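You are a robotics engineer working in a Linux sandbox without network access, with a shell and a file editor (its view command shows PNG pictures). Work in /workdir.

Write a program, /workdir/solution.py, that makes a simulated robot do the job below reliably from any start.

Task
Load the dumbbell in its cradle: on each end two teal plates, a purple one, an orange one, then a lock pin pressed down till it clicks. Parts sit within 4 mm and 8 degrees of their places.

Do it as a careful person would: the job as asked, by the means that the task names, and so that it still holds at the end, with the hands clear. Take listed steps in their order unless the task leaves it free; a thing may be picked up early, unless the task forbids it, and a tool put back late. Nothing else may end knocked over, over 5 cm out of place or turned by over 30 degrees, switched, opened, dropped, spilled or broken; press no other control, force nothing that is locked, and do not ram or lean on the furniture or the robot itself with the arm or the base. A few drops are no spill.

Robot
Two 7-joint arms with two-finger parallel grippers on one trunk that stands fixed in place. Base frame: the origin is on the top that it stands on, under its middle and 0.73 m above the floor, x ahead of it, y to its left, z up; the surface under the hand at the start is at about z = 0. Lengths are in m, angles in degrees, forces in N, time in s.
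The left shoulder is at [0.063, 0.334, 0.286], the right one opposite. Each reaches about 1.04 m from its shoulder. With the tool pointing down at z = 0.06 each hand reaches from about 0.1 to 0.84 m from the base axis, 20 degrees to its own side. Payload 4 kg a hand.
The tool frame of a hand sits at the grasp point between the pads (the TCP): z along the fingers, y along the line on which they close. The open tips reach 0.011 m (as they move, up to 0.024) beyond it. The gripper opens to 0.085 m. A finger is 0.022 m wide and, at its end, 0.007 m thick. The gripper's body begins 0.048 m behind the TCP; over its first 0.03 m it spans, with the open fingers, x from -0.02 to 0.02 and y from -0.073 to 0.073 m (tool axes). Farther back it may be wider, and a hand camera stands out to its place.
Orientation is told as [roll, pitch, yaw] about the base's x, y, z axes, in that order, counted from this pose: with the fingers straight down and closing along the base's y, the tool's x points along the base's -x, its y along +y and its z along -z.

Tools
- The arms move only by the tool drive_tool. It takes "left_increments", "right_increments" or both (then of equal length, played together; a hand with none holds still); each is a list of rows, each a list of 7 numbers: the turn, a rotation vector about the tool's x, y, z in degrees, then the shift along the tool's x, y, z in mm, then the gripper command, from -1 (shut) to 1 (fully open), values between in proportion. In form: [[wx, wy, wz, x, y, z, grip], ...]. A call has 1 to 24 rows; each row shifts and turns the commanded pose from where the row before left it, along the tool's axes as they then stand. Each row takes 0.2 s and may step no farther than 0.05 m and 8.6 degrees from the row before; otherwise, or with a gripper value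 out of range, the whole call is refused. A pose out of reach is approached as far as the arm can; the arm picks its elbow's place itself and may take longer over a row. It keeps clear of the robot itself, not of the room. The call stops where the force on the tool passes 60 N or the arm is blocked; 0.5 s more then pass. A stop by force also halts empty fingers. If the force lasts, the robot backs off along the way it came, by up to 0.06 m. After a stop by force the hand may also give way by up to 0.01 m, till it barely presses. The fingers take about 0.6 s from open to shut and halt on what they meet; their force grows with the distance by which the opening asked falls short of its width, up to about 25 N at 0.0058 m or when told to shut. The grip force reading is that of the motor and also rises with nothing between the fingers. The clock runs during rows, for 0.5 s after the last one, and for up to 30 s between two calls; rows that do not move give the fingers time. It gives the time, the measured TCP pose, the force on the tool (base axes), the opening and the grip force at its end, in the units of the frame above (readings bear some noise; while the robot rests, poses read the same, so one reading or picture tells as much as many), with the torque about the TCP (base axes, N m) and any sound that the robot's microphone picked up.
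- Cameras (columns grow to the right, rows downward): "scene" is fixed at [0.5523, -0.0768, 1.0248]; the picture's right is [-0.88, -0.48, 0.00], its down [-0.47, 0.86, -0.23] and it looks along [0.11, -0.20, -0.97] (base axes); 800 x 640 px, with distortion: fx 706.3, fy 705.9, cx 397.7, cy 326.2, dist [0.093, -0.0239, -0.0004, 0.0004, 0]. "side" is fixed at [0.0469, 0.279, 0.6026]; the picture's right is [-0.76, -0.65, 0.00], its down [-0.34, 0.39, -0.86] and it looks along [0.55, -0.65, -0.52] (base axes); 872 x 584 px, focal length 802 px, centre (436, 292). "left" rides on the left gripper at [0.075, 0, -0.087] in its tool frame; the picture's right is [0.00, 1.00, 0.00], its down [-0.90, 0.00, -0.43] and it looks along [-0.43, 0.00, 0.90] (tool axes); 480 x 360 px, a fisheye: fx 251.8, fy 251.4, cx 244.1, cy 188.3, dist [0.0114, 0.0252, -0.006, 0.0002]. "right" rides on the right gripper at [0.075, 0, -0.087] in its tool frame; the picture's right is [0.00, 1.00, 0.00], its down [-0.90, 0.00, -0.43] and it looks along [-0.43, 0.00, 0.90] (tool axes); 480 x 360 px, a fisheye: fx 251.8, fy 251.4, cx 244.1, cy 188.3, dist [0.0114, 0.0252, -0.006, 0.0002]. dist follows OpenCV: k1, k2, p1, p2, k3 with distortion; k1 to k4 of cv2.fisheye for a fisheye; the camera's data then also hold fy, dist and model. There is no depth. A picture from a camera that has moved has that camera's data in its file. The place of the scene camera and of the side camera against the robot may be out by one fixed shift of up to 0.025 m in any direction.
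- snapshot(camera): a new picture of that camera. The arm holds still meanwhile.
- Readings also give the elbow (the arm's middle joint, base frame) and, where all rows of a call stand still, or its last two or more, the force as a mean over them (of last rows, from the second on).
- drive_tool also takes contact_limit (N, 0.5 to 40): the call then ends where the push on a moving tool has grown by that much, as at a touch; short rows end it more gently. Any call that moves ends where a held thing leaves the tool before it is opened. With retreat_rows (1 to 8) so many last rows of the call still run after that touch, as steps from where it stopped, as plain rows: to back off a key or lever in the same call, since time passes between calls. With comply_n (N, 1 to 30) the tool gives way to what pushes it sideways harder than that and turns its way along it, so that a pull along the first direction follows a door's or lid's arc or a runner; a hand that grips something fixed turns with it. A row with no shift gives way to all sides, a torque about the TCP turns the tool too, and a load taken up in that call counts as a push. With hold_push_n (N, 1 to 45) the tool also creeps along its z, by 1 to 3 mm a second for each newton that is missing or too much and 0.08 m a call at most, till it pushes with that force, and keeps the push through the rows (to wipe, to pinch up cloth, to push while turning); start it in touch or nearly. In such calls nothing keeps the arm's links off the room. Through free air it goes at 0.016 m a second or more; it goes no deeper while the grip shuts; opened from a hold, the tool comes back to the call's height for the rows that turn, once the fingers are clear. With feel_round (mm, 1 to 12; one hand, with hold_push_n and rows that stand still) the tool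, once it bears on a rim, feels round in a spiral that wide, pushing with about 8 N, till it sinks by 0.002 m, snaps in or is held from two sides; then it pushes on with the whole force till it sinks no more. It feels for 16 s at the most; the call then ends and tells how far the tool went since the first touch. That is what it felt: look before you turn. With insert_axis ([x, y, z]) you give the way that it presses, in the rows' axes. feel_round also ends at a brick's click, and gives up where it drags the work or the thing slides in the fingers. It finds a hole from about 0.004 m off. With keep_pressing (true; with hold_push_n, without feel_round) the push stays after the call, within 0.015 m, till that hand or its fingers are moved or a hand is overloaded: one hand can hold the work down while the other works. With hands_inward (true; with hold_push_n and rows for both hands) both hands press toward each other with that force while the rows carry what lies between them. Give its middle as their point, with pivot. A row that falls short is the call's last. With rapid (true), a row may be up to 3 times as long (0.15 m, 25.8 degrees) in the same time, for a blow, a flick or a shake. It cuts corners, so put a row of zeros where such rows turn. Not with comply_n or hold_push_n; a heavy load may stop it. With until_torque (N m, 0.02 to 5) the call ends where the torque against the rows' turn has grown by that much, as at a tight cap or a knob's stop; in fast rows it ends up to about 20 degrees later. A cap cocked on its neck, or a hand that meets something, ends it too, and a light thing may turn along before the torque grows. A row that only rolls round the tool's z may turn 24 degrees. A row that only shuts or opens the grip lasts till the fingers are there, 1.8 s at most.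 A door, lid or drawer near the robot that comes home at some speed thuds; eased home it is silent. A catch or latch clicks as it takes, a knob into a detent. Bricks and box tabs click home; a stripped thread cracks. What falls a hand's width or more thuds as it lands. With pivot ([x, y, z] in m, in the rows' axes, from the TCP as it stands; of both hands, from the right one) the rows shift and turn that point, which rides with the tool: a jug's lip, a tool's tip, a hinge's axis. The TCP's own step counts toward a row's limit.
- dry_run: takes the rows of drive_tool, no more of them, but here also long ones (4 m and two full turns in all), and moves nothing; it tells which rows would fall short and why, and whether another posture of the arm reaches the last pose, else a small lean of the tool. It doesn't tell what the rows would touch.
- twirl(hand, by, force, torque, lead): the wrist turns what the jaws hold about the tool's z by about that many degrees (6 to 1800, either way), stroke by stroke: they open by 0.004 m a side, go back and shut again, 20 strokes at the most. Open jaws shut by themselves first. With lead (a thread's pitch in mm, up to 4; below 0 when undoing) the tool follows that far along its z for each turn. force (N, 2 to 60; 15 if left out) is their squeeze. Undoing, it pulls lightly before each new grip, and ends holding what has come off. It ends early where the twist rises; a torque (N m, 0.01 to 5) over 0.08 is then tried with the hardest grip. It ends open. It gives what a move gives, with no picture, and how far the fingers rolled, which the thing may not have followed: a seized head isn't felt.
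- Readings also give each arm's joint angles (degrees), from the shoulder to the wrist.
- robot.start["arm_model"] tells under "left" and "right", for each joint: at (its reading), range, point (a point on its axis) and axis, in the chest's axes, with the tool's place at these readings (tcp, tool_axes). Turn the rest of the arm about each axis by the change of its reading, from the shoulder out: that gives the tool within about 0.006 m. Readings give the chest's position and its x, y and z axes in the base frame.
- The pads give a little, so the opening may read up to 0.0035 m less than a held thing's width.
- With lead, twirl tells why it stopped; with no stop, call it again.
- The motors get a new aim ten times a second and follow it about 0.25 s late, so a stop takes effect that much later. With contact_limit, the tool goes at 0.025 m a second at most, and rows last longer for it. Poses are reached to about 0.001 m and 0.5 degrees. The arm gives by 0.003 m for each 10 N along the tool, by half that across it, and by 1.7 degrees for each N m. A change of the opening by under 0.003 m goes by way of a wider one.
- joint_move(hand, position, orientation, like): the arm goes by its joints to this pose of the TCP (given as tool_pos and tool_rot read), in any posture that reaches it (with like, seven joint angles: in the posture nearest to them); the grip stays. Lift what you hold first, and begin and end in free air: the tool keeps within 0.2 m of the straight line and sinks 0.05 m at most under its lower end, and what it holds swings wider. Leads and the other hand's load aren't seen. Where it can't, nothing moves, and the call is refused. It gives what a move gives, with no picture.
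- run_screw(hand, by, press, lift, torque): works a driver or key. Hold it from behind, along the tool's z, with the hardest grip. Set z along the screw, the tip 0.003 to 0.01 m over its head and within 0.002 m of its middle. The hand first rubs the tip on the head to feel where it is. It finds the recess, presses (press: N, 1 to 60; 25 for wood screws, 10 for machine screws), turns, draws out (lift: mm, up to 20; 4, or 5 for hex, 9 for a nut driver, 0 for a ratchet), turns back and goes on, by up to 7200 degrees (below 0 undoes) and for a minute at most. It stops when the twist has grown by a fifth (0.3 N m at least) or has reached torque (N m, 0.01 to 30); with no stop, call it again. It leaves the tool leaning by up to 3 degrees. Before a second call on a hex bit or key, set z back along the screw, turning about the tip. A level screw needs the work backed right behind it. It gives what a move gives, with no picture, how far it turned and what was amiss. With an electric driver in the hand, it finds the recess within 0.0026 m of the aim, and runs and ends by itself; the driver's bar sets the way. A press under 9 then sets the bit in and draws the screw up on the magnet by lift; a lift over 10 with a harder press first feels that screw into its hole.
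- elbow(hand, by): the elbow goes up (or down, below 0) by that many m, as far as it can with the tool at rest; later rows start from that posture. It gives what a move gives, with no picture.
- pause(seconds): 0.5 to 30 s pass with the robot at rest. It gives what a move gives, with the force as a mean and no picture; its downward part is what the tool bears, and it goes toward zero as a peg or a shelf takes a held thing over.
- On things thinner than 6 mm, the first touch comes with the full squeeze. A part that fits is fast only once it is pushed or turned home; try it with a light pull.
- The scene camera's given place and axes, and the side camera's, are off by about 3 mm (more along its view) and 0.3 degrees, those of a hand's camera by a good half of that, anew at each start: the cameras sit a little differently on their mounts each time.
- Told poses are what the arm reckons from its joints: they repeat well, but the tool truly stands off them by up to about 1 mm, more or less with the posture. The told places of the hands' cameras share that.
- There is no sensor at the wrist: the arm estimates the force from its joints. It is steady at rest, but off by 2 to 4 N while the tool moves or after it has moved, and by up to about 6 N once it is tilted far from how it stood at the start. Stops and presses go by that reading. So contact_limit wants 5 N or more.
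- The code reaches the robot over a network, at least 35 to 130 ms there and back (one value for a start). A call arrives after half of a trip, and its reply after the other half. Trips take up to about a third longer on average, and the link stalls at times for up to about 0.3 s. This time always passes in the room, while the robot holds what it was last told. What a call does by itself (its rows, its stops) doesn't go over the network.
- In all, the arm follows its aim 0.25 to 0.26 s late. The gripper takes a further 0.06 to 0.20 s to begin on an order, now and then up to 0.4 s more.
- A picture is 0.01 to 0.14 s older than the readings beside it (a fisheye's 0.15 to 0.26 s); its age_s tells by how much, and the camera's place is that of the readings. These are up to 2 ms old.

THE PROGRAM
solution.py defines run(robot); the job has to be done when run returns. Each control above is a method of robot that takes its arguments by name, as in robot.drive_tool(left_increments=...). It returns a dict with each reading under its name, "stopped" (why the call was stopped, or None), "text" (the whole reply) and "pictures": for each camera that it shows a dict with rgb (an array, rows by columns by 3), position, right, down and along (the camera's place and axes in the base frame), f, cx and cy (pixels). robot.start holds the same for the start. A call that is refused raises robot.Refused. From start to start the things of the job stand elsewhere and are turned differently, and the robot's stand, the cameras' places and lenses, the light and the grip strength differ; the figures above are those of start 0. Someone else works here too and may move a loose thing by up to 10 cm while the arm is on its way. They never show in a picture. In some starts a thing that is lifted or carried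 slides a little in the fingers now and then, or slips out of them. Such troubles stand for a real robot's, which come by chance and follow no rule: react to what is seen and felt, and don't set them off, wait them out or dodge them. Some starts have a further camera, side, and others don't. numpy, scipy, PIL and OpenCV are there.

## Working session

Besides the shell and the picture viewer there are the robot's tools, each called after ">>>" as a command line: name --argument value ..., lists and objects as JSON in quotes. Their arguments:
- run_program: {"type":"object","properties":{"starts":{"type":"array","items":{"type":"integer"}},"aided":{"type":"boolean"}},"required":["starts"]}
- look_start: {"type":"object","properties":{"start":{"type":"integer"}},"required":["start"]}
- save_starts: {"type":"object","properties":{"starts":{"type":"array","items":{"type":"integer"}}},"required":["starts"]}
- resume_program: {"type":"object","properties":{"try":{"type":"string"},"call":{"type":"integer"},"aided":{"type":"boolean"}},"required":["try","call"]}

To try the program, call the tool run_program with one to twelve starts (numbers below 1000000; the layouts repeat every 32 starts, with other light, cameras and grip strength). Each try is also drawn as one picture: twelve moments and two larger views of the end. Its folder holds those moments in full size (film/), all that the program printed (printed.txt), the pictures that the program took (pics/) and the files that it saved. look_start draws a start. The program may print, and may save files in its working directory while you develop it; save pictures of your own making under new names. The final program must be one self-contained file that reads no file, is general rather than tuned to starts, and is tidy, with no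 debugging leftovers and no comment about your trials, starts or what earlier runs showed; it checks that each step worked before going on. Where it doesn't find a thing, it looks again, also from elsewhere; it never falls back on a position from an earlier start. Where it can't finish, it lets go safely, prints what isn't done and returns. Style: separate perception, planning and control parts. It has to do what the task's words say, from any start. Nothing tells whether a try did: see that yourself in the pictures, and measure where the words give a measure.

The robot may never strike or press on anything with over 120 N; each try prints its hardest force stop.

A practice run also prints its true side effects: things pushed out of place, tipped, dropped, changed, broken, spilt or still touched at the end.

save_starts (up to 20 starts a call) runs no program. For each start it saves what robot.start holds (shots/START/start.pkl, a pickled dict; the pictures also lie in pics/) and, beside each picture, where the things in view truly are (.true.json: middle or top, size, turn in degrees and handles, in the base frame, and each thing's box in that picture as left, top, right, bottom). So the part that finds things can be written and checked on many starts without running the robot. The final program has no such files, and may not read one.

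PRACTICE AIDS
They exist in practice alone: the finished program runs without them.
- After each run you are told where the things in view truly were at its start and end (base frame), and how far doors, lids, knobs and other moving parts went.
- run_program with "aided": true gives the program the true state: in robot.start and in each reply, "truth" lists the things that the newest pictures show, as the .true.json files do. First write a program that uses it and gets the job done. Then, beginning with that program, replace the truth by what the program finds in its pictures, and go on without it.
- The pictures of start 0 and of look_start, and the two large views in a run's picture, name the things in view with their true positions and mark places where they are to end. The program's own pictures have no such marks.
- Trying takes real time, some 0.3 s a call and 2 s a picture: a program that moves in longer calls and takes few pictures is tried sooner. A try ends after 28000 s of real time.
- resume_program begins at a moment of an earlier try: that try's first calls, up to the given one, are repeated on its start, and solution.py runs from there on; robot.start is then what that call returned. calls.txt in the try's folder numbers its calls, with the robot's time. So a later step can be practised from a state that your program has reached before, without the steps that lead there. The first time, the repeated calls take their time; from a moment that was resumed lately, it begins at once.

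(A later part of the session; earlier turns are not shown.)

```bash
cd /workdir && cat src/00_head.py src/10_geometry.py src/20_shapes.py
```

```text
"""Loads the adjustable dumbbell: the bar into its cradle, four plates on each end, two lock pins."""

import functools
import itertools
from collections import namedtuple

import cv2
import numpy as np
from scipy import linalg, ndimage
from scipy.spatial import ConvexHull
from scipy.spatial.transform import Rotation
# ======================================================================================
# Geometry: poses are 4 x 4 matrices, shapes are lists of convex solids
# ======================================================================================

MM = 0.001
X, Y, Z = np.eye(3)


def unit(v):
    v = np.asarray(v, float)
    return v / (np.linalg.norm(v, axis=-1, keepdims=True) + 1e-12)


def turn(axis, degrees):
    return Rotation.from_rotvec(unit(axis) * np.radians(degrees)).as_matrix()


def pose(position=(0, 0, 0), axes=None):
    result = np.eye(4)
    result[:3, 3] = position
    if axes is not None:
        result[:3, :3] = axes
    return result


def inverse(frame):
    return pose(-frame[:3, :3].T @ frame[:3, 3], frame[:3, :3].T)


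def apply(frame, points):
    return np.asarray(points, float) @ frame[:3, :3].T + frame[:3, 3]


def shifted(frame, offset):
    return pose(frame[:3, 3] + offset, frame[:3, :3])


def turned(frame, axis, degrees, pivot=None):
    """The frame after a turn about an axis through the pivot (its own origin if none)."""
    pivot = frame[:3, 3] if pivot is None else np.asarray(pivot)
    rotation = turn(axis, degrees)
    return pose(pivot + rotation @ (frame[:3, 3] - pivot), rotation @ frame[:3, :3])


def twist_pose(twist):
    """A pose from a shift (m) and a rotation vector (rad)."""
    return pose(twist[:3], Rotation.from_rotvec(twist[3:]).as_matrix())


def pose_twist(frame):
    return np.r_[frame[:3, 3], Rotation.from_matrix(frame[:3, :3]).as_rotvec()]


def separation(a, b):
    """Distance (m) and angle (degrees) between two poses."""
    twist = pose_twist(inverse(a) @ b)
    return np.linalg.norm(twist[:3]), np.degrees(np.linalg.norm(twist[3:]))


def angle_between(a, b):
    return np.degrees(np.arccos(np.clip((unit(a) * unit(b)).sum(-1), -1, 1)))


def axes_from(z, y):
    """Right-handed axes with this z, and y as near as can be to the given one."""
    z = unit(z)
    y = unit(y - (y @ z) * z)
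    return np.column_stack([np.cross(y, z), y, z])


def axes_along(x):
    """Right-handed axes with this x, and z as near to upright as can be."""
    x = unit(x)
    y = unit(np.cross(Z if abs(x[2]) < 0.99 else Y, x))
    return np.column_stack([x, y, np.cross(x, y)])


def heading(degrees):
    return turn(Z, degrees)[:, 0]


def bearing(direction):
    return np.degrees(np.arctan2(direction[1], direction[0]))


def wrapped(degrees, period=360.0):
    return (degrees + period / 2) % period - period / 2


class Solid:
    """A convex body of one material."""

    def __init__(self, corners, material=None):
        self.corners = np.asarray(corners, float)
        self.material = material
        hull = ConvexHull(self.corners)
        planes, face = np.unique(hull.equations.round(7), axis=0, return_inverse=True)
        face = face.ravel()
        self.normals, self.offsets = planes[:, :3], -planes[:, 3]
        own, slot = np.indices(hull.neighbors.shape).reshape(2, -1)
        other = hull.neighbors[own, slot]
        keep = (own < other) & (face[own] != face[other])
        own, slot, other = own[keep], slot[keep], other[keep]
        self.edge_faces = np.column_stack([face[own], face[other]])
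        self.edge_from = self.corners[hull.simplices[own, (slot + 1) % 3]]
        self.edge_to = self.corners[hull.simplices[own, (slot + 2) % 3]]
        self.triangles = self.corners[hull.simplices]
        self.centre = self.corners.mean(0)
        self.radius = np.linalg.norm(self.corners - self.centre, axis=1).max()

    def distance(self, points):
        """A lower bound of the distance to each point; negative inside."""
        return (points @ self.normals.T - self.offsets).max(-1)

    def entry(self, origin, rays):
        """How far each unit ray runs till it meets the solid; infinite where it misses."""
        result = np.full(len(rays), np.inf)
        towards = self.centre - origin
        near = towards @ towards - (rays @ towards) ** 2 < self.radius ** 2
        if near.any():
            slope = rays[near] @ self.normals.T
            slope[np.abs(slope) < 1e-12] = 1e-12
            reach = (self.offsets - self.normals @ origin) / slope
            enter = np.where(slope < 0, reach, -np.inf).max(1)
            leave = np.where(slope > 0, reach, np.inf).min(1)
            result[near] = np.where((enter < leave) & (enter > 0), enter, np.inf)
        return result

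    def _along_edges(self, chosen, spacing):
        start, step = self.edge_from[chosen], self.edge_to[chosen] - self.edge_from[chosen]
        length = np.linalg.norm(step, axis=1)
        ends = np.cumsum(length)
        places = np.arange(spacing / 2, ends[-1] if len(ends) else 0, spacing)
        index = np.searchsorted(ends, places)
        share = 1 - (ends[index] - places) / length[index]
        return start[index] + share[:, None] * step[index], unit(step[index])

    def outline(self, eye, spacing):
        """Points of the outline as seen from the eye, and the outward direction at each."""
        facing = self.normals @ eye > self.offsets
        points, tangents = self._along_edges(np.not_equal(*facing[self.edge_faces.T]), spacing)
        outward = unit(np.cross(tangents, points - eye))
        return points, outward * np.sign(((points - self.centre) * outward).sum(1))[:, None]

    def skin(self, spacing):
        """Points that cover the surface."""
        points = [self.corners, self._along_edges(slice(None), spacing)[0]]
        for a, b, c in self.triangles:
            count = int(max(np.linalg.norm(b - a), np.linalg.norm(c - a)) / spacing) + 1
            u, v = np.mgrid[1:count, 1:count].reshape(2, -1, 1) / count
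            points.append((a + u * (b - a) + v * (c - a))[(u + v < 1)[:, 0]])
        points = np.vstack(points)
        _, first = np.unique(np.floor(points / spacing), axis=0, return_index=True)
        return points[first]


def box(xs, ys, zs, material=None):
    """A box from its ranges in mm."""
    return Solid(np.array(list(itertools.product(xs, ys, zs))) * MM, material)


def prism(xs, section, material=None):
    """A convex (y, z) section drawn out along x; in mm."""
    return Solid(np.array([(x, y, z) for x in xs for y, z in section]) * MM, material)


def lathe(profile, material=None, sides=40):
    """A convex (x, radius) profile turned about the x axis; in mm."""
    angles = np.arange(sides) * 2 * np.pi / sides
    return Solid(np.array([(x, r * np.cos(a), r * np.sin(a))
                           for x, r in profile for a in angles]) * MM, material)


class Spot:
    """The round mouth of a hole in a solid's surface; in mm."""

    def __init__(self, centre, normal, radius, material):
        self.centre, self.normal = np.array(centre, float) * MM, unit(normal)
        self.radius, self.material = radius * MM, material

    def outline(self, eye, spacing):
        if unit(eye - self.centre) @ self.normal < 0.45:
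            return np.empty((0, 3)), np.empty((0, 3))
        count = max(12, int(2 * np.pi * self.radius / spacing))
        angles = np.arange(count) * 2 * np.pi / count
        _, u, v = axes_along(self.normal).T
        outward = np.outer(np.cos(angles), u) + np.outer(np.sin(angles), v)
        points = self.centre + self.radius * outward
        across = unit(np.cross(np.cross(self.normal, outward), points - eye))
        return points, across * np.sign((across * outward).sum(1))[:, None]


class Shape:
    """Solids and the spots on them, in a frame of their own."""

    def __init__(self, solids, spots=(), spacing=4 * MM):
        self.solids, self.spots, self.spacing = solids, spots, spacing
        corners = np.vstack([solid.corners for solid in solids])
        self.low, self.high = corners.min(0), corners.max(0)

    def skin(self):
        return np.vstack([solid.skin(self.spacing) for solid in self.solids])


class Thing:
    """A shape at a pose in the base frame."""

    def __init__(self, kind, shape, frame):
        self.kind, self.shape, self.frame = kind, shape, frame

    @property
    def position(self):
        return self.frame[:3, 3]

    @property
    def axis(self):
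        return self.frame[:3, 0]

    def at(self, frame):
        return Thing(self.kind, self.shape, frame)

    @property
    def skin(self):
        return apply(self.frame, self.shape.skin)

    @property
    def bounds(self):
        """The lowest and the highest corner of a box round it, along the base's axes."""
        middle = apply(self.frame, (self.shape.low + self.shape.high) / 2)
        half = np.abs(self.frame[:3, :3]) @ (self.shape.high - self.shape.low) / 2
        return middle - half, middle + half

    def distances(self, points, enough):
        """The distances (negative inside) of those points that may be nearer than `enough`."""
        local = apply(inverse(self.frame), points)
        local = local[((local > self.shape.low - enough) & (local < self.shape.high + enough)).all(1)]
        if not len(local):
            return np.empty(0)
        return np.min([solid.distance(local) for solid in self.shape.solids], axis=0)

    def clearance(self, points, enough):
        return self.distances(points, enough).min(initial=enough)

    def cast(self, eye, rays):
        """For each ray, how far it runs to this thing and the material that it meets."""
        origin, local = apply(inverse(self.frame), eye), rays @ self.frame[:3, :3]
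        depths = np.array([solid.entry(origin, local) for solid in self.shape.solids])
        materials = np.array([solid.material or "" for solid in self.shape.solids])
        return depths.min(0), materials[depths.argmin(0)]
# ======================================================================================
# The shapes of the kit and of the gripper (sizes in mm, named lengths in m)
# ======================================================================================

ENDS = {-1: "near", 1: "far"}
LOADING_ORDER = ("teal", "teal", "purple", "orange")
PLATE_RADIUS = {"teal": 44.3 * MM, "purple": 34.6 * MM, "orange": 27.6 * MM}
PLATE_THICKNESS = {"teal": 11.5 * MM, "purple": 9.9 * MM, "orange": 8.2 * MM}
PLATE_SAG = 1 * MM                              # a plate's middle under the axis of its sleeve
SEAT_HEIGHT = 59 * MM                           # the bar's axis over the bench, in the cradle
COLLAR_FACE, PIN_HOLE, BAR_END = 54 * MM, 105.5 * MM, 123 * MM      # from the bar's middle
SLEEVE_RADIUS, HANDLE_RADIUS, BAR_BLOCK = 10 * MM, 13 * MM, 28 * MM
PIN_HEAD, PIN_SHAFT, PIN_RADIUS = 16 * MM, 26 * MM, 9 * MM
RACK_FLOOR, RACK_BLOCK = 10 * MM, 24 * MM
RACK_SLOTS = (-90, -45, 0, 45)
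RACK_HOLE = np.array([90, 0, 38]) * MM


def plate_place(index):
    """How far from the bar's middle the middle of this plate belongs."""
    thicknesses = [PLATE_THICKNESS[colour] for colour in LOADING_ORDER[:index + 1]]
    return COLLAR_FACE + sum(thicknesses) - thicknesses[-1] / 2


def pin_mouth(end):
    """Where a pin enters this end of the bar, in the bar's frame."""
    return np.array([end * PIN_HOLE, 0, SLEEVE_RADIUS])


def mirrored(values, side):
    return [side * value for value in values]


def plate_shape(colour):
    radius, half, bevel = PLATE_RADIUS[colour] / MM, PLATE_THICKNESS[colour] / MM / 2, 2
    return Shape([lathe([(-half, radius - bevel), (bevel - half, radius),
                         (half - bevel, radius), (half, radius - bevel)], colour)])


def bar_shape():
    """x runs along the bar; z points out of the faces marked TOP."""
    key = [(-14, 14), (14, 14), (14, -6), (6, -14), (-6, -14), (-14, -6)]
    solids, spots = [lathe([(-32, 13), (32, 13)], "black", 24)], []
    for side in (-1, 1):
        solids += [prism(mirrored((32, 50), side), key, "steel"),
                   lathe([(side * 50, 20), (side * COLLAR_FACE / MM, 20)], "steel", 32),
                   lathe([(side * 54, 10), (side * 120, 10), (side * 122.5, 7.5)], "steel", 24)]
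        spots += [Spot((side * PIN_HOLE / MM, 0, up * 9.8), up * Z, 2.9, "hole") for up in (-1, 1)]
    return Shape(solids, spots)


def pin_shape():
    """The origin is the middle of the head; x points to the tip."""
    half, tip = PIN_HEAD / MM / 2, (PIN_HEAD / 2 + PIN_SHAFT) / MM
    return Shape([lathe([(-half, 7.4), (1.4 - half, 8.9), (half, 8.9)], "red", 24),
                  lathe([(half, 2.3), (tip - 2.5, 2.3), (tip, 1.2)], "steel", 12)])


def notched_post(xs, half_width, floor, seat, top, material):
    """Two cheeks and a sill round the notch that takes one of the bar's blocks."""
    solids = [box(xs, (-half_width, half_width), (floor, seat - 14), material)]
    for side in (-1, 1):
        cheek = [(6.5, seat - 14), (15.5, seat - 5), (half_width, seat - 5), (half_width, seat - 14)]
        horn = [(15.5, seat - 5), (15.5, top - 3), (18, top), (half_width, top), (half_width, seat - 5)]
        solids += [prism(xs, [(side * y, z) for y, z in part], material) for part in (cheek, horn)]
    return solids


def cradle_shape():
    solids = [box((-99, 99), (-54, 54), (0, 12), "black")]
    for side in (-1, 1):
        solids.append(box(mirrored((99, 121), side), (-11.5, 11.5), (0, 4), "black"))
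        solids += notched_post(mirrored((34, 48), side), 30, 12, SEAT_HEIGHT / MM, 62, "black")
    return Shape(solids)


def rest_shape():
    solids = [box((-55, 55), (-30, 30), (3, 10), "wood")]
    for side in (-1, 1):
        solids += notched_post(mirrored((34, 48), side), 29, 10, 32, 37, "wood")
    return Shape(solids)


def rack_shape():
    """x points to the block that holds a pin."""
    solids = [box((-110, 110), (-30, 30), (3, 10), "wood"), box((78, 102), (-12, 12), (10, 38), "wood")]
    for slot in RACK_SLOTS:
        solids += [box((slot + side * 6.5, slot + side * 11), (-27, 27), (10, 19), "wood") for side in (-1, 1)]
    return Shape(solids, [Spot(RACK_HOLE / MM, Z, 3.2, "hole")])


SHAPES = {"bar": bar_shape(), "pin": pin_shape(), "cradle": cradle_shape(), "rest": rest_shape(),
          "rack": rack_shape(), **{colour: plate_shape(colour) for colour in PLATE_RADIUS}}
BENCH = Thing("bench", Shape([box((-2000, 2000), (-2000, 2000), (-400, 0))]), pose())


def make(kind, frame):
    return Thing(kind, SHAPES[kind], frame)


def name_of(thing):
    return f"{thing.kind} plate" if thing.kind in PLATE_RADIUS else thing.kind


def finger_reach(gap):
    """How far the finger tips stand beyond the TCP at this opening."""
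    return np.sqrt(0.0575 ** 2 - (gap / 2 - 0.0055) ** 2) - 0.033


@functools.lru_cache(maxsize=None)
def gripper_shape(gap_mm):
    """The fingers, their links and the gripper's body in the tool frame."""
    h, tip = gap_mm / 2, finger_reach(gap_mm * MM) / MM
    crank = (62 - 5 * (1 - gap_mm / 85) ** 2, -89.5 + 24 * (1 - gap_mm / 85))

    def link(width, side, *joints):
        angles = np.arange(8) * np.pi / 4
        return prism((-width, width), [(side * (y + 6.5 * np.cos(a)), z + 6.5 * np.sin(a))
                                       for y, z in joints for a in angles])

    solids = []
    for side in (-1, 1):
        solids += [box((-11, 11), mirrored((h, h + 7.5), side), (tip - 38, tip), "black"),
                   prism((-7.5, 7.5), [(side * (h + y), tip + z) for y, z in
                                       ((7, -1), (13, -4), (14.5, -40), (7, -40))]),
                   link(13.5, side, (h + 7.7, tip - 44.5), (h + 25.7, tip - 51)),
                   link(19.5, side, (h + 7.7, tip - 51), (13.2, -77.5)),
                   link(13.5, side, (h + 25.7, tip - 51), crank)]
    body = [box((-20, 20), (-24, 24), (-70, -50)), box((-19, 19), (-43, 43), (-140, -64)),
            box((-30, 30), (-38, 38), (-145, -66))]
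    return Shape(solids + body)


def wrist_shape():
    """The camera, its bracket and the wrist in the tool frame."""
    housing = [(x, y, z) for y in (-23, 23) for x, z in ((54, -95), (96, -75), (112, -108), (70, -128))]
    angles = np.arange(16) * np.pi / 8
    wrist = [(48 * np.cos(a), 48 * np.sin(a), z) for a in angles for z in (-125, -360)]
    bracket = box((30, 80), (-12, 12), (-150, -110))
    return Shape([Solid(np.array(housing) * MM), Solid(np.array(wrist) * MM), bracket], spacing=10 * MM)


WRIST = wrist_shape()
```

```bash
cd /workdir && cat src/30_pictures.py src/40_search.py
```

```text
# ======================================================================================
# Perception, part 1: pictures, colours and fitting shapes to their outlines
# ======================================================================================

# Material: hue angle in the chroma plane, its tolerance (degrees) and the typical chroma.
HUES = {"teal": (180, 30, 0.16), "purple": (-67, 28, 0.16), "red": (2, 13, 0.25),
        "orange": (28, 11, 0.24), "wood": (46, 16, 0.11), "warm": (35, 22, 0.18)}
MIXTURES = {"plate": ("teal", "purple", "orange"), "rack": ("wood", "plate")}


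class Camera:
    """The correction to a camera's told place, shared by all its pictures."""

    def __init__(self):
        self.correction = np.eye(4)


class View:
    """One picture, the lens it was taken with and the things known to stand in its way."""

    def __init__(self, picture, camera, blockers=()):
        self.camera, self.blockers = camera, list(blockers)
        axes = np.column_stack([picture["right"], picture["down"], picture["along"]])
        self.told = pose(picture["position"], Rotation.from_matrix(axes).as_matrix())
        self.focal = np.array([picture["f"], picture.get("fy", picture["f"])])
        self.centre = np.array([picture["cx"], picture["cy"]])
        self.fisheye = picture.get("model") == "fisheye"
        self.distortion = np.asarray(picture.get("dist", np.zeros(5)), float)
        self.rgb = self._balanced(np.asarray(picture["rgb"], np.float32))
        self._maps = {}

    @staticmethod
    def _balanced(rgb):
        """The picture scaled so that the bench top is a neutral 1."""
        pixels = rgb[::3, ::3].reshape(-1, 3)
        value = pixels.max(1)
        pale = (value - pixels.min(1) < 0.25 * value) & (value > np.percentile(value, 55)) & (value < 250)
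        return rgb / (np.median(pixels[pale], axis=0) if pale.sum() > 100 else np.float32(190))

    @property
    def frame(self):
        return self.told @ self.camera.correction

    @property
    def eye(self):
        return self.frame[:3, 3]

    def _lens(self, local):
        x, y, z = np.moveaxis(local, -1, 0)
        k = self.distortion
        if self.fisheye:
            radius = np.hypot(x, y) + 1e-12
            angle = np.minimum(np.arctan2(radius, z), 1.6)
            gain = angle * np.polyval([*k[3::-1], 1], angle ** 2) / radius
            a, b = x * gain, y * gain
        else:
            z = np.maximum(z, 0.5 * np.hypot(x, y) + 1e-6)
            a, b = x / z, y / z
            r2 = a * a + b * b
            gain = np.polyval([k[4], k[1], k[0], 1], r2)
            a, b = (a * gain + 2 * k[2] * a * b + k[3] * (r2 + 2 * a * a),
                    b * gain + 2 * k[3] * a * b + k[2] * (r2 + 2 * b * b))
        return np.stack([a, b], -1) * self.focal + self.centre

    def project(self, points):
        return self._lens(apply(inverse(self.frame), points))

    def rays(self, pixels):
        """Unit directions, in the base frame, of what these pixels show."""
        pixels = np.asarray(pixels, float)
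        flat = (pixels - self.centre) / self.focal
        for _ in range(8):
            radius = np.linalg.norm(flat, axis=-1, keepdims=True) + 1e-12
            if self.fisheye:
                local = np.concatenate([flat * np.sin(radius) / radius, np.cos(radius)], -1)
            else:
                local = np.concatenate([flat, np.ones_like(radius)], -1)
            flat = flat + (pixels - self._lens(local)) / self.focal
        return unit(local) @ self.frame[:3, :3].T

    def on_level(self, pixels, height):
        rays = self.rays(pixels)
        return self.eye + rays * (height - self.eye[2]) / np.minimum(rays[..., 2:], -1e-3)

    def covers(self, pixels, margin=4):
        size = np.array(self.rgb.shape[1::-1])
        inside = ((pixels > margin) & (pixels < size - 1 - margin)).all(-1)
        if self.fisheye:
            inside &= np.linalg.norm(pixels - self.centre, axis=-1) < 1.05 * self.focal[0]
        return inside

    def sees(self, points, things):
        """Whether each point lies in the picture with none of the things in front of it."""
        depth = np.linalg.norm(points - self.eye, axis=1)
        rays = unit(points - self.eye)
        seen = self.covers(self.project(points))
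        for thing in things:
            seen &= thing.cast(self.eye, rays)[0] > depth - 1.5 * MM
        return seen

    def map(self, material):
        """How much each pixel looks like the material, from 0 to 1."""
        if material in MIXTURES:
            return np.max([self.map(part) for part in MIXTURES[material]], axis=0)
        if material not in self._maps:
            red, green, blue = np.moveaxis(cv2.GaussianBlur(self.rgb, (0, 0), 0.6), -1, 0)
            total = red + green + blue + 0.05
            a, b = (red - green) / total, (green - blue) / total
            chroma = np.hypot(a, b)
            if material in HUES:
                hue, tolerance, typical = HUES[material]
                off = wrapped(np.degrees(np.arctan2(b, a)) - hue) / tolerance
                floor = 0.45 if material == "orange" else 0.2
                score = np.clip((chroma / typical - floor) / (0.9 - floor), 0, 1) * np.exp(-off ** 4)
            elif material == "light":
                score = np.log(total)
            elif material == "edge":
                slope = np.hypot(*np.gradient(cv2.GaussianBlur(total / 3, (0, 0), 0.8)))
                score = cv2.GaussianBlur(np.clip((slope - 0.008) / 0.04, 0, 1), (0, 0), 1.0)
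            else:
                neutral = np.clip((0.09 - chroma) / 0.04, 0, 1)
                level = (0.6 - total / 3) / 0.3 if material == "black" else (total / 3 - 0.4) / 0.3
                score = np.clip(level, 0, 1) * neutral
            self._maps[material] = score.astype(np.float32)
        return self._maps[material]

    @staticmethod
    def sample(image, pixels):
        """The image, interpolated at a 2-D or 1-D array of pixels."""
        grid = pixels.astype(np.float32).reshape(len(pixels), -1, 2)
        values = cv2.remap(image, grid, None, cv2.INTER_LINEAR, borderMode=cv2.BORDER_REPLICATE)
        return values.reshape(pixels.shape[:-1] + image.shape[2:])


class Outline:
    """The stretches of a thing's outline that a view should show, and where it does show them.

    Reach and errors are in pixels; in a close view, in as many as span a millimetre.
    """

    STEP = 0.5

    def __init__(self, thing, view, others, reach):
        self.thing, self.view = thing, view
        self.zoom = max(1.0, MM * view.focal[0] / np.linalg.norm(thing.position - view.eye))
        self._predict(others)
        self.trust = np.select([self.materials == "steel", self.materials == "hole"], [0.4, 2.0], 1.0)
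        self.found = np.zeros(len(self.local), bool)
        self.targets = self.pixels.copy()
        for material in set(self.materials):
            self._search(np.flatnonzero(self.materials == material), material, round(reach * self.zoom))

    def _predict(self, others):
        thing, view = self.thing, self.view
        eye = apply(inverse(thing.frame), view.eye)
        pixel = np.linalg.norm(eye) / view.focal[0]
        local, outward, materials, on_spot = [], [], [], []
        for part in (*thing.shape.solids, *thing.shape.spots):
            if part.material:
                points, directions = part.outline(eye, 3 * pixel)
                local.append(points)
                outward.append(directions)
                materials += [part.material] * len(points)
                on_spot += [isinstance(part, Spot)] * len(points)
        local, outward = np.vstack(local), np.vstack(outward) @ thing.frame[:3, :3].T
        materials, on_spot = np.array(materials, str), np.array(on_spot, bool)
        points = apply(thing.frame, local)
        others = [other for other in (*others, *view.blockers) if other is not thing]
        things = [thing, *others]
        beside = points + 2.5 * pixel * outward
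        keep = view.sees(points + 0.3 * pixel * outward, [thing])
        keep &= view.sees(beside, others) & view.sees(points - 1.5 * pixel * outward, others)
        casts = [other.cast(view.eye, unit(beside - view.eye)) for other in things]
        depths, behind = np.array([c[0] for c in casts]), np.array([c[1] for c in casts])
        nearest = behind[depths.argmin(0), np.arange(len(points))]
        keep &= on_spot | np.isinf(depths.min(0)) | ((nearest != materials) & (nearest != ""))
        # Its highlights are like wood, so orange needs its narrow range of hues only in front of wood.
        materials = np.where((materials == "orange") & ~np.isin(nearest, ("wood", "red")), "warm", materials)
        self.local, self.materials = local[keep], materials[keep]
        points, outward = points[keep], outward[keep]
        self.pixels = view.project(points)
        along = view.project(points + 1e-4 * np.cross(outward, unit(points - view.eye))) - self.pixels
        normals = unit(np.column_stack([along[:, 1], -along[:, 0]]))
        side = ((view.project(points + 1e-4 * outward) - self.pixels) * normals).sum(1)
        self.normals = normals * np.sign(side)[:, None]

    def _search(self, chosen, material, reach):
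        """Looks along each normal for the step from the material to what lies behind it."""
        offsets = np.arange(-reach - 3, reach + 3.01, self.STEP)
        lines = self.pixels[chosen, None] + offsets[:, None] * self.normals[chosen, None]
        colour = View.sample(self.view.rgb, lines)
        kernel = np.array([1, 1, 1, 1, 0, -1, -1, -1, -1]) / 4
        contrast = ndimage.correlate1d(colour, kernel, axis=1, mode="nearest")
        if material == "steel":
            score = np.minimum(np.abs(contrast).mean(-1) / 0.25, 1.5)
        elif material == "hole":
            score = np.minimum(-contrast.mean(-1) / 0.3, 1.5)
        else:
            likeness = View.sample(self.view.map(material), lines)
            score = ndimage.correlate1d(likeness, kernel, axis=1, mode="nearest")
            score = score * (0.75 + np.minimum(np.abs(contrast).mean(-1), 0.25))
        rated = np.where(np.abs(offsets) <= reach, score * np.exp(-0.4 * (offsets / reach) ** 2), -1)
        rows, best = np.arange(len(chosen)), rated.argmax(1)
        peak = (score[rows, best] >= score[rows, best - 1]) & (score[rows, best] >= score[rows, best + 1])
        self.found[chosen] = (score[rows, best] > 0.25) & (peak | (np.abs(offsets[best]) < reach - 1))
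        window = best[:, None] + np.arange(-3, 4)
        slope = colour[rows[:, None], window - 1] - colour[rows[:, None], window + 1]
        weight = np.maximum((slope * contrast[rows, best][:, None]).sum(-1), 0) ** 2 + 1e-12
        offset = (weight * offsets[window]).sum(1) / weight.sum(1)
        self.targets[chosen] += offset[:, None] * self.normals[chosen]

    def errors(self):
        """How far outside the predicted outline each edge was found."""
        points = apply(self.thing.frame, self.local)
        return ((self.targets - self.view.project(points)) * self.normals).sum(1) / self.zoom

    def gradients(self):
        """How the outline moves with a twist of the thing, and with one of the camera."""
        points = apply(self.thing.frame, self.local)
        pixels = self.view.project(points)
        pull = np.column_stack([((self.view.project(points + 1e-5 * axis) - pixels) * self.normals).sum(1)
                                for axis in np.eye(3)]) / 1e-5 / self.zoom
        own, seen = pull @ self.thing.frame[:3, :3], pull @ self.view.frame[:3, :3]
        in_camera = apply(inverse(self.view.frame), points)
        return (np.hstack([own, np.cross(self.local, own)]),
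                -np.hstack([seen, np.cross(in_camera, seen)]))


def leeway(shift, angle, axes=np.eye(3)):
    """How far a pose may be off along and about the axes (mm, degrees), as a stiffness matrix."""
    deviations = np.maximum(np.r_[np.ones(3) * shift * MM, np.ones(3) * np.radians(angle)], 1e-7)
    both = np.kron(np.eye(2), axes)
    return both @ np.diag(deviations ** -2) @ both.T


def fit(things, views, leeways, others=(), reaches=(8, 5, 3, 2), camera_leeway=None):
    """Moves the things (and, if asked, the views' camera) till their outlines match the views."""
    camera = views[0].camera
    anchors, camera_anchor = [thing.frame.copy() for thing in things], camera.correction.copy()
    own_axes = [np.kron(np.eye(2), anchor[:3, :3]) for anchor in anchors]
    stiffness = linalg.block_diag(*(axes.T @ allowed @ axes for axes, allowed in zip(own_axes, leeways)),
                                  leeway(0, 0) if camera_leeway is None else camera_leeway)
    for index, thing in enumerate(things):
        if thing.kind == "pin" or thing.kind in PLATE_RADIUS:       # its spin does not show
            stiffness[6 * index + 3, 6 * index + 3] += 1e14
    for reach in reaches:
        outlines = [(index, Outline(thing, view, (*things, *others), reach))
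                    for index, thing in enumerate(things) for view in views]
        outlines = [(index, outline) for index, outline in outlines if outline.found.any()]
        for scale in (reach, reach / 2.5, max(reach / 5, 0.5)):
            drift = np.concatenate([*(pose_twist(inverse(a) @ t.frame) for a, t in zip(anchors, things)),
                                    pose_twist(inverse(camera_anchor) @ camera.correction)])
            normal, right = stiffness.copy(), -stiffness @ drift
            for index, outline in outlines:
                errors = outline.errors()
                weights = outline.found * outline.trust / (1 + (errors / scale) ** 2) ** 2
                jacobian = np.hstack(outline.gradients())
                slots = np.r_[6 * index:6 * index + 6, len(right) - 6:len(right)]
                normal[np.ix_(slots, slots)] += jacobian.T @ (jacobian * weights[:, None])
                right[slots] += jacobian.T @ (weights * errors)
            step = np.linalg.solve(normal, right).reshape(-1, 6)
            for thing, twist in zip(things, step):
                thing.frame = thing.frame @ twist_pose(twist)
            if camera_leeway is not None:
                camera.correction = camera.correction @ twist_pose(step[-1])


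def agreement(thing, views, others=()):
    """The share of the thing's outline that the views show in its place, and that outline's length."""
    outlines = [Outline(thing, view, others, 3) for view in views]
    length = sum(outline.trust.sum() for outline in outlines)
    shown = sum(outline.trust[outline.found & (np.abs(outline.errors()) < 1.3)].sum() for outline in outlines)
    return shown / max(length, 1), length
# ======================================================================================
# Perception, part 2: searching the views for a thing that may be anywhere on the bench
# ======================================================================================

def ring(radius, count, x=0.0):
    angles = np.arange(count) * 2 * np.pi / count
    return np.column_stack([np.full(count, x), radius * np.cos(angles), radius * np.sin(angles)])


def lattice(xs, ys, zs):
    return np.array(list(itertools.product(xs, ys, zs)), float) * MM


def border(half_x, half_y, z):
    return np.vstack([lattice(np.linspace(-half_x, half_x, 9), (-half_y, half_y), [z]),
                      lattice((-half_x, half_x), np.array([-0.5, 0.5]) * half_y, [z]).repeat(2, 0)])


def plate_pattern(colour):
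    radius = PLATE_RADIUS[colour]
    return [(colour, np.vstack([ring(radius - 3 * MM, 16), ring(0.6 * radius, 6)]), 1.0),
            (colour, ring(radius + 6 * MM, 12), -0.4)]


SLEEVE_XS = (-116, -98, -80, -62, 62, 80, 98, 116)

# For each kind: points of its own frame, the material that they show, and whether it speaks
# for the thing (weight above 0) or against it. The first entry is the thing's main colour.
PATTERNS = {
    **{colour: plate_pattern(colour) for colour in PLATE_RADIUS},
    "pin": [("red", np.vstack([ring(6.5 * MM, 5, 6 * MM), ring(6.5 * MM, 5, -6 * MM)]), 0.8),
            ("red", ring(16 * MM, 8), -0.4), ("edge", lattice((20, 25, 30), [0], [0]), 0.2)],
    "bar": [("black", lattice((-26, -13, 0, 13, 26), (-8, 0, 8), [0]), 0.55),
            ("steel", lattice((-41, 41), (-8, 0, 8), [0]), 0.3), ("black", lattice(SLEEVE_XS, (-4, 4), [0]), -0.7),
            ("edge", lattice(SLEEVE_XS, (-9.5, 9.5), [0]), 0.5), ("edge", lattice(SLEEVE_XS, (-19, 19), [0]), -0.2)],
    "cradle": [("black", np.vstack([border(93, 48, 12), lattice((-105, 105), (-7, 7), [4])]), 0.8),
               ("black", border(107, 62, 6), -0.7), ("edge", border(99, 54, 10), 0.4)],
    "rack": [("rack", border(104, 25, 10), 1.0), ("wood", border(117, 38, 8), -0.7),
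             ("wood", lattice((82, 98), (-8, 8), [38]), 0.3), ("plate", lattice(RACK_SLOTS, [0], [55]), 0.3)],
    "rest": [("wood", border(50, 25, 12), 1.0), ("wood", border(64, 40, 8), -0.7)],
}


def attitudes(pitches, yaw_span, yaw_step):
    """Axes whose x points up or down by the pitches, at all yaws."""
    return np.array([turn(Z, yaw) @ turn(Y, pitch) for pitch in pitches
                     for yaw in np.arange(0, yaw_span, yaw_step if abs(pitch) < 90 else yaw_span)])


STANDING = np.array([1.0, 1.0, 0.0, 0.0, 0.0, 1.0])
LOOSE = np.ones(6)

# For each kind: the heights (mm) and attitudes to try, and which of its six freedoms it has.
POSTURES = {
    **{colour: (np.arange(5, 70, 10), attitudes((0, -35, 35, 90), 180, 20), LOOSE) for colour in PLATE_RADIUS},
    "pin": (np.array([9, 20, 33, 46, 62, 78]), attitudes((0, -90, 90), 360, 20), LOOSE),
    "bar": (np.array([20, 32, 45, 60]), attitudes([0], 180, 6), LOOSE * [1, 1, 1, 0, 0.5, 0.5]),
    "cradle": (np.array([0]), attitudes([0], 180, 10), STANDING),
    "rack": (np.array([0]), attitudes([0], 360, 10), STANDING),
    "rest": (np.array([0]), attitudes([0], 180, 10), STANDING),
}


class Search:
    """Rates poses by the colours that the views show at the points of a kind's pattern."""

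    SHRINK = 2

    def __init__(self, views, low, high):
        self.views, self.low, self.high = views, low, high
        self.random = np.random.default_rng(0)
        self.rays, self.depths, self.known = [], [], []
        for view in views:
            rows, columns = np.mgrid[:view.rgb.shape[0]:self.SHRINK, :view.rgb.shape[1]:self.SHRINK]
            pixels = np.stack([columns, rows], -1)
            self.rays.append(view.rays(pixels.reshape(-1, 2)))
            self.depths.append(np.where(view.covers(pixels), np.float32(9), np.float32(0)))
            for blocker in view.blockers:
                self._cover(len(self.rays) - 1, blocker)

    def _cover(self, index, thing):
        eye, rays, depth = self.views[index].eye, self.rays[index], self.depths[index].reshape(-1)
        towards = apply(thing.frame, (thing.shape.low + thing.shape.high) / 2) - eye
        radius = np.linalg.norm(thing.shape.high - thing.shape.low) / 2
        near = towards @ towards - (rays @ towards) ** 2 < radius ** 2
        depth[near] = np.minimum(depth[near], thing.cast(eye, rays[near])[0])

    def add(self, thing):
        """From now on, what lies in or behind this thing counts as unseen."""
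        self.known.append(thing)
        for index in range(len(self.views)):
            self._cover(index, thing)

    def evidence(self, material, points, cell=None):
        """For each row of points: their mean likeness to the material, and the share of them in sight."""
        shape, points = points.shape[:-1], points.reshape(-1, 3)
        source = slice(None)
        if cell:
            cells = np.rint(points / cell).astype(np.int64)
            _, first, source = np.unique(cells @ [1 << 24, 1 << 12, 1], return_index=True, return_inverse=True)
            points = cells[first] * cell
        total, count = 0, 0
        for view, depth in zip(self.views, self.depths):
            pixels = view.project(points)
            column, row = np.rint(pixels / self.SHRINK).astype(int).T
            nearest = depth[row.clip(0, depth.shape[0] - 1), column.clip(0, depth.shape[1] - 1)]
            seen = (np.linalg.norm(points - view.eye, axis=-1) < nearest + 2 * MM) & view.covers(pixels)
            total = total + ndimage.map_coordinates(view.map(material), pixels.T[::-1], order=1) * seen
            count = count + seen
        total, count = (values[source].reshape(shape).sum(-1) for values in (total, count))
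        return total / np.maximum(count, 1), count / (shape[-1] * len(self.views))

    def rate(self, kind, frames, cell=None):
        score, sight = 0, None
        for material, points, weight in PATTERNS[kind]:
            placed = points @ frames[:, :3, :3].transpose(0, 2, 1) + frames[:, None, :3, 3]
            likeness, share = self.evidence(material, placed, cell)
            score, sight = score + weight * likeness, share if sight is None else sight
        return score * np.minimum(sight / 0.25, 1)

    def _seeds(self, kind, most):
        """Places at which the views agree on the kind's main colour."""
        xs, ys = (np.arange(low, high, 6 * MM) for low, high in zip(self.low, self.high))
        places = np.stack(np.meshgrid(xs, ys, POSTURES[kind][0] * MM), -1).reshape(-1, 3)
        for thing in self.known:
            if thing.kind == "rack" and POSTURES[kind][2] is STANDING:
                places = places[(np.abs(apply(inverse(thing.frame), places)) > thing.shape.high + 20 * MM).any(1)]
        around = np.vstack([np.eye(3), -np.eye(3)]) * (16 if kind in PLATE_RADIUS else 4) * MM
        likeness, _ = self.evidence(PATTERNS[kind][0][0], np.maximum(places, [-9, -9, 9 * MM])[:, None] + around,
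                                    3 * MM)
        best = np.argsort(-likeness - 0.2 * self.random.random(len(places)) * (likeness > 0.3))[:most]
        return places[best[likeness[best] > 0.3]]

    def climb(self, kind, frames, shift=6 * MM, angle=np.radians(10)):
        """Each frame moved to a better rated one nearby, and their ratings."""
        count, tries = len(frames), 40
        for scale in (1, 1, 0.6, 0.6, 0.35, 0.2):
            twists = self.random.normal(size=(count, tries, 6)) * scale * POSTURES[kind][2]
            twists *= self.random.random((count, tries, 6)) < 0.6
            twists[:, 0] = 0
            steps = np.tile(np.eye(4), (count, tries, 1, 1))
            steps[..., :3, :3] = Rotation.from_rotvec(twists[..., 3:].reshape(-1, 3) * angle).as_matrix(
                ).reshape(count, tries, 3, 3)
            steps[..., :3, 3] = twists[..., :3] * shift
            trials = frames[:, None] @ steps
            scores = self.rate(kind, trials.reshape(-1, 4, 4)).reshape(count, tries)
            frames = trials[np.arange(count), scores.argmax(1)]
        return frames, scores.max(1)

    def candidates(self, kind, count):
        """The best rated poses that differ from each other, best first, with their ratings."""
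        axes = POSTURES[kind][1]
        seeds = self._seeds(kind, 60000 // len(axes))
        if not len(seeds):
            return []
        frames = np.tile(np.eye(4), (len(seeds), len(axes), 1, 1))
        frames[..., :3, :3], frames[..., :3, 3] = axes, seeds[:, None]
        frames = frames.reshape(-1, 4, 4)
        frames, _ = self._distinct(frames, self.rate(kind, frames, 3 * MM), 3 * count)
        return list(zip(*self._distinct(*self.climb(kind, frames), count)))

    @staticmethod
    def _distinct(frames, scores, count):
        chosen, left = [], np.ones(len(frames), bool)
        while len(chosen) < count and left.any():
            best = np.flatnonzero(left)[scores[left].argmax()]
            chosen.append(best)
            left &= np.linalg.norm(frames[:, :3, 3] - frames[best, :3, 3], axis=1) > 16 * MM
        return frames[chosen], scores[chosen]
```

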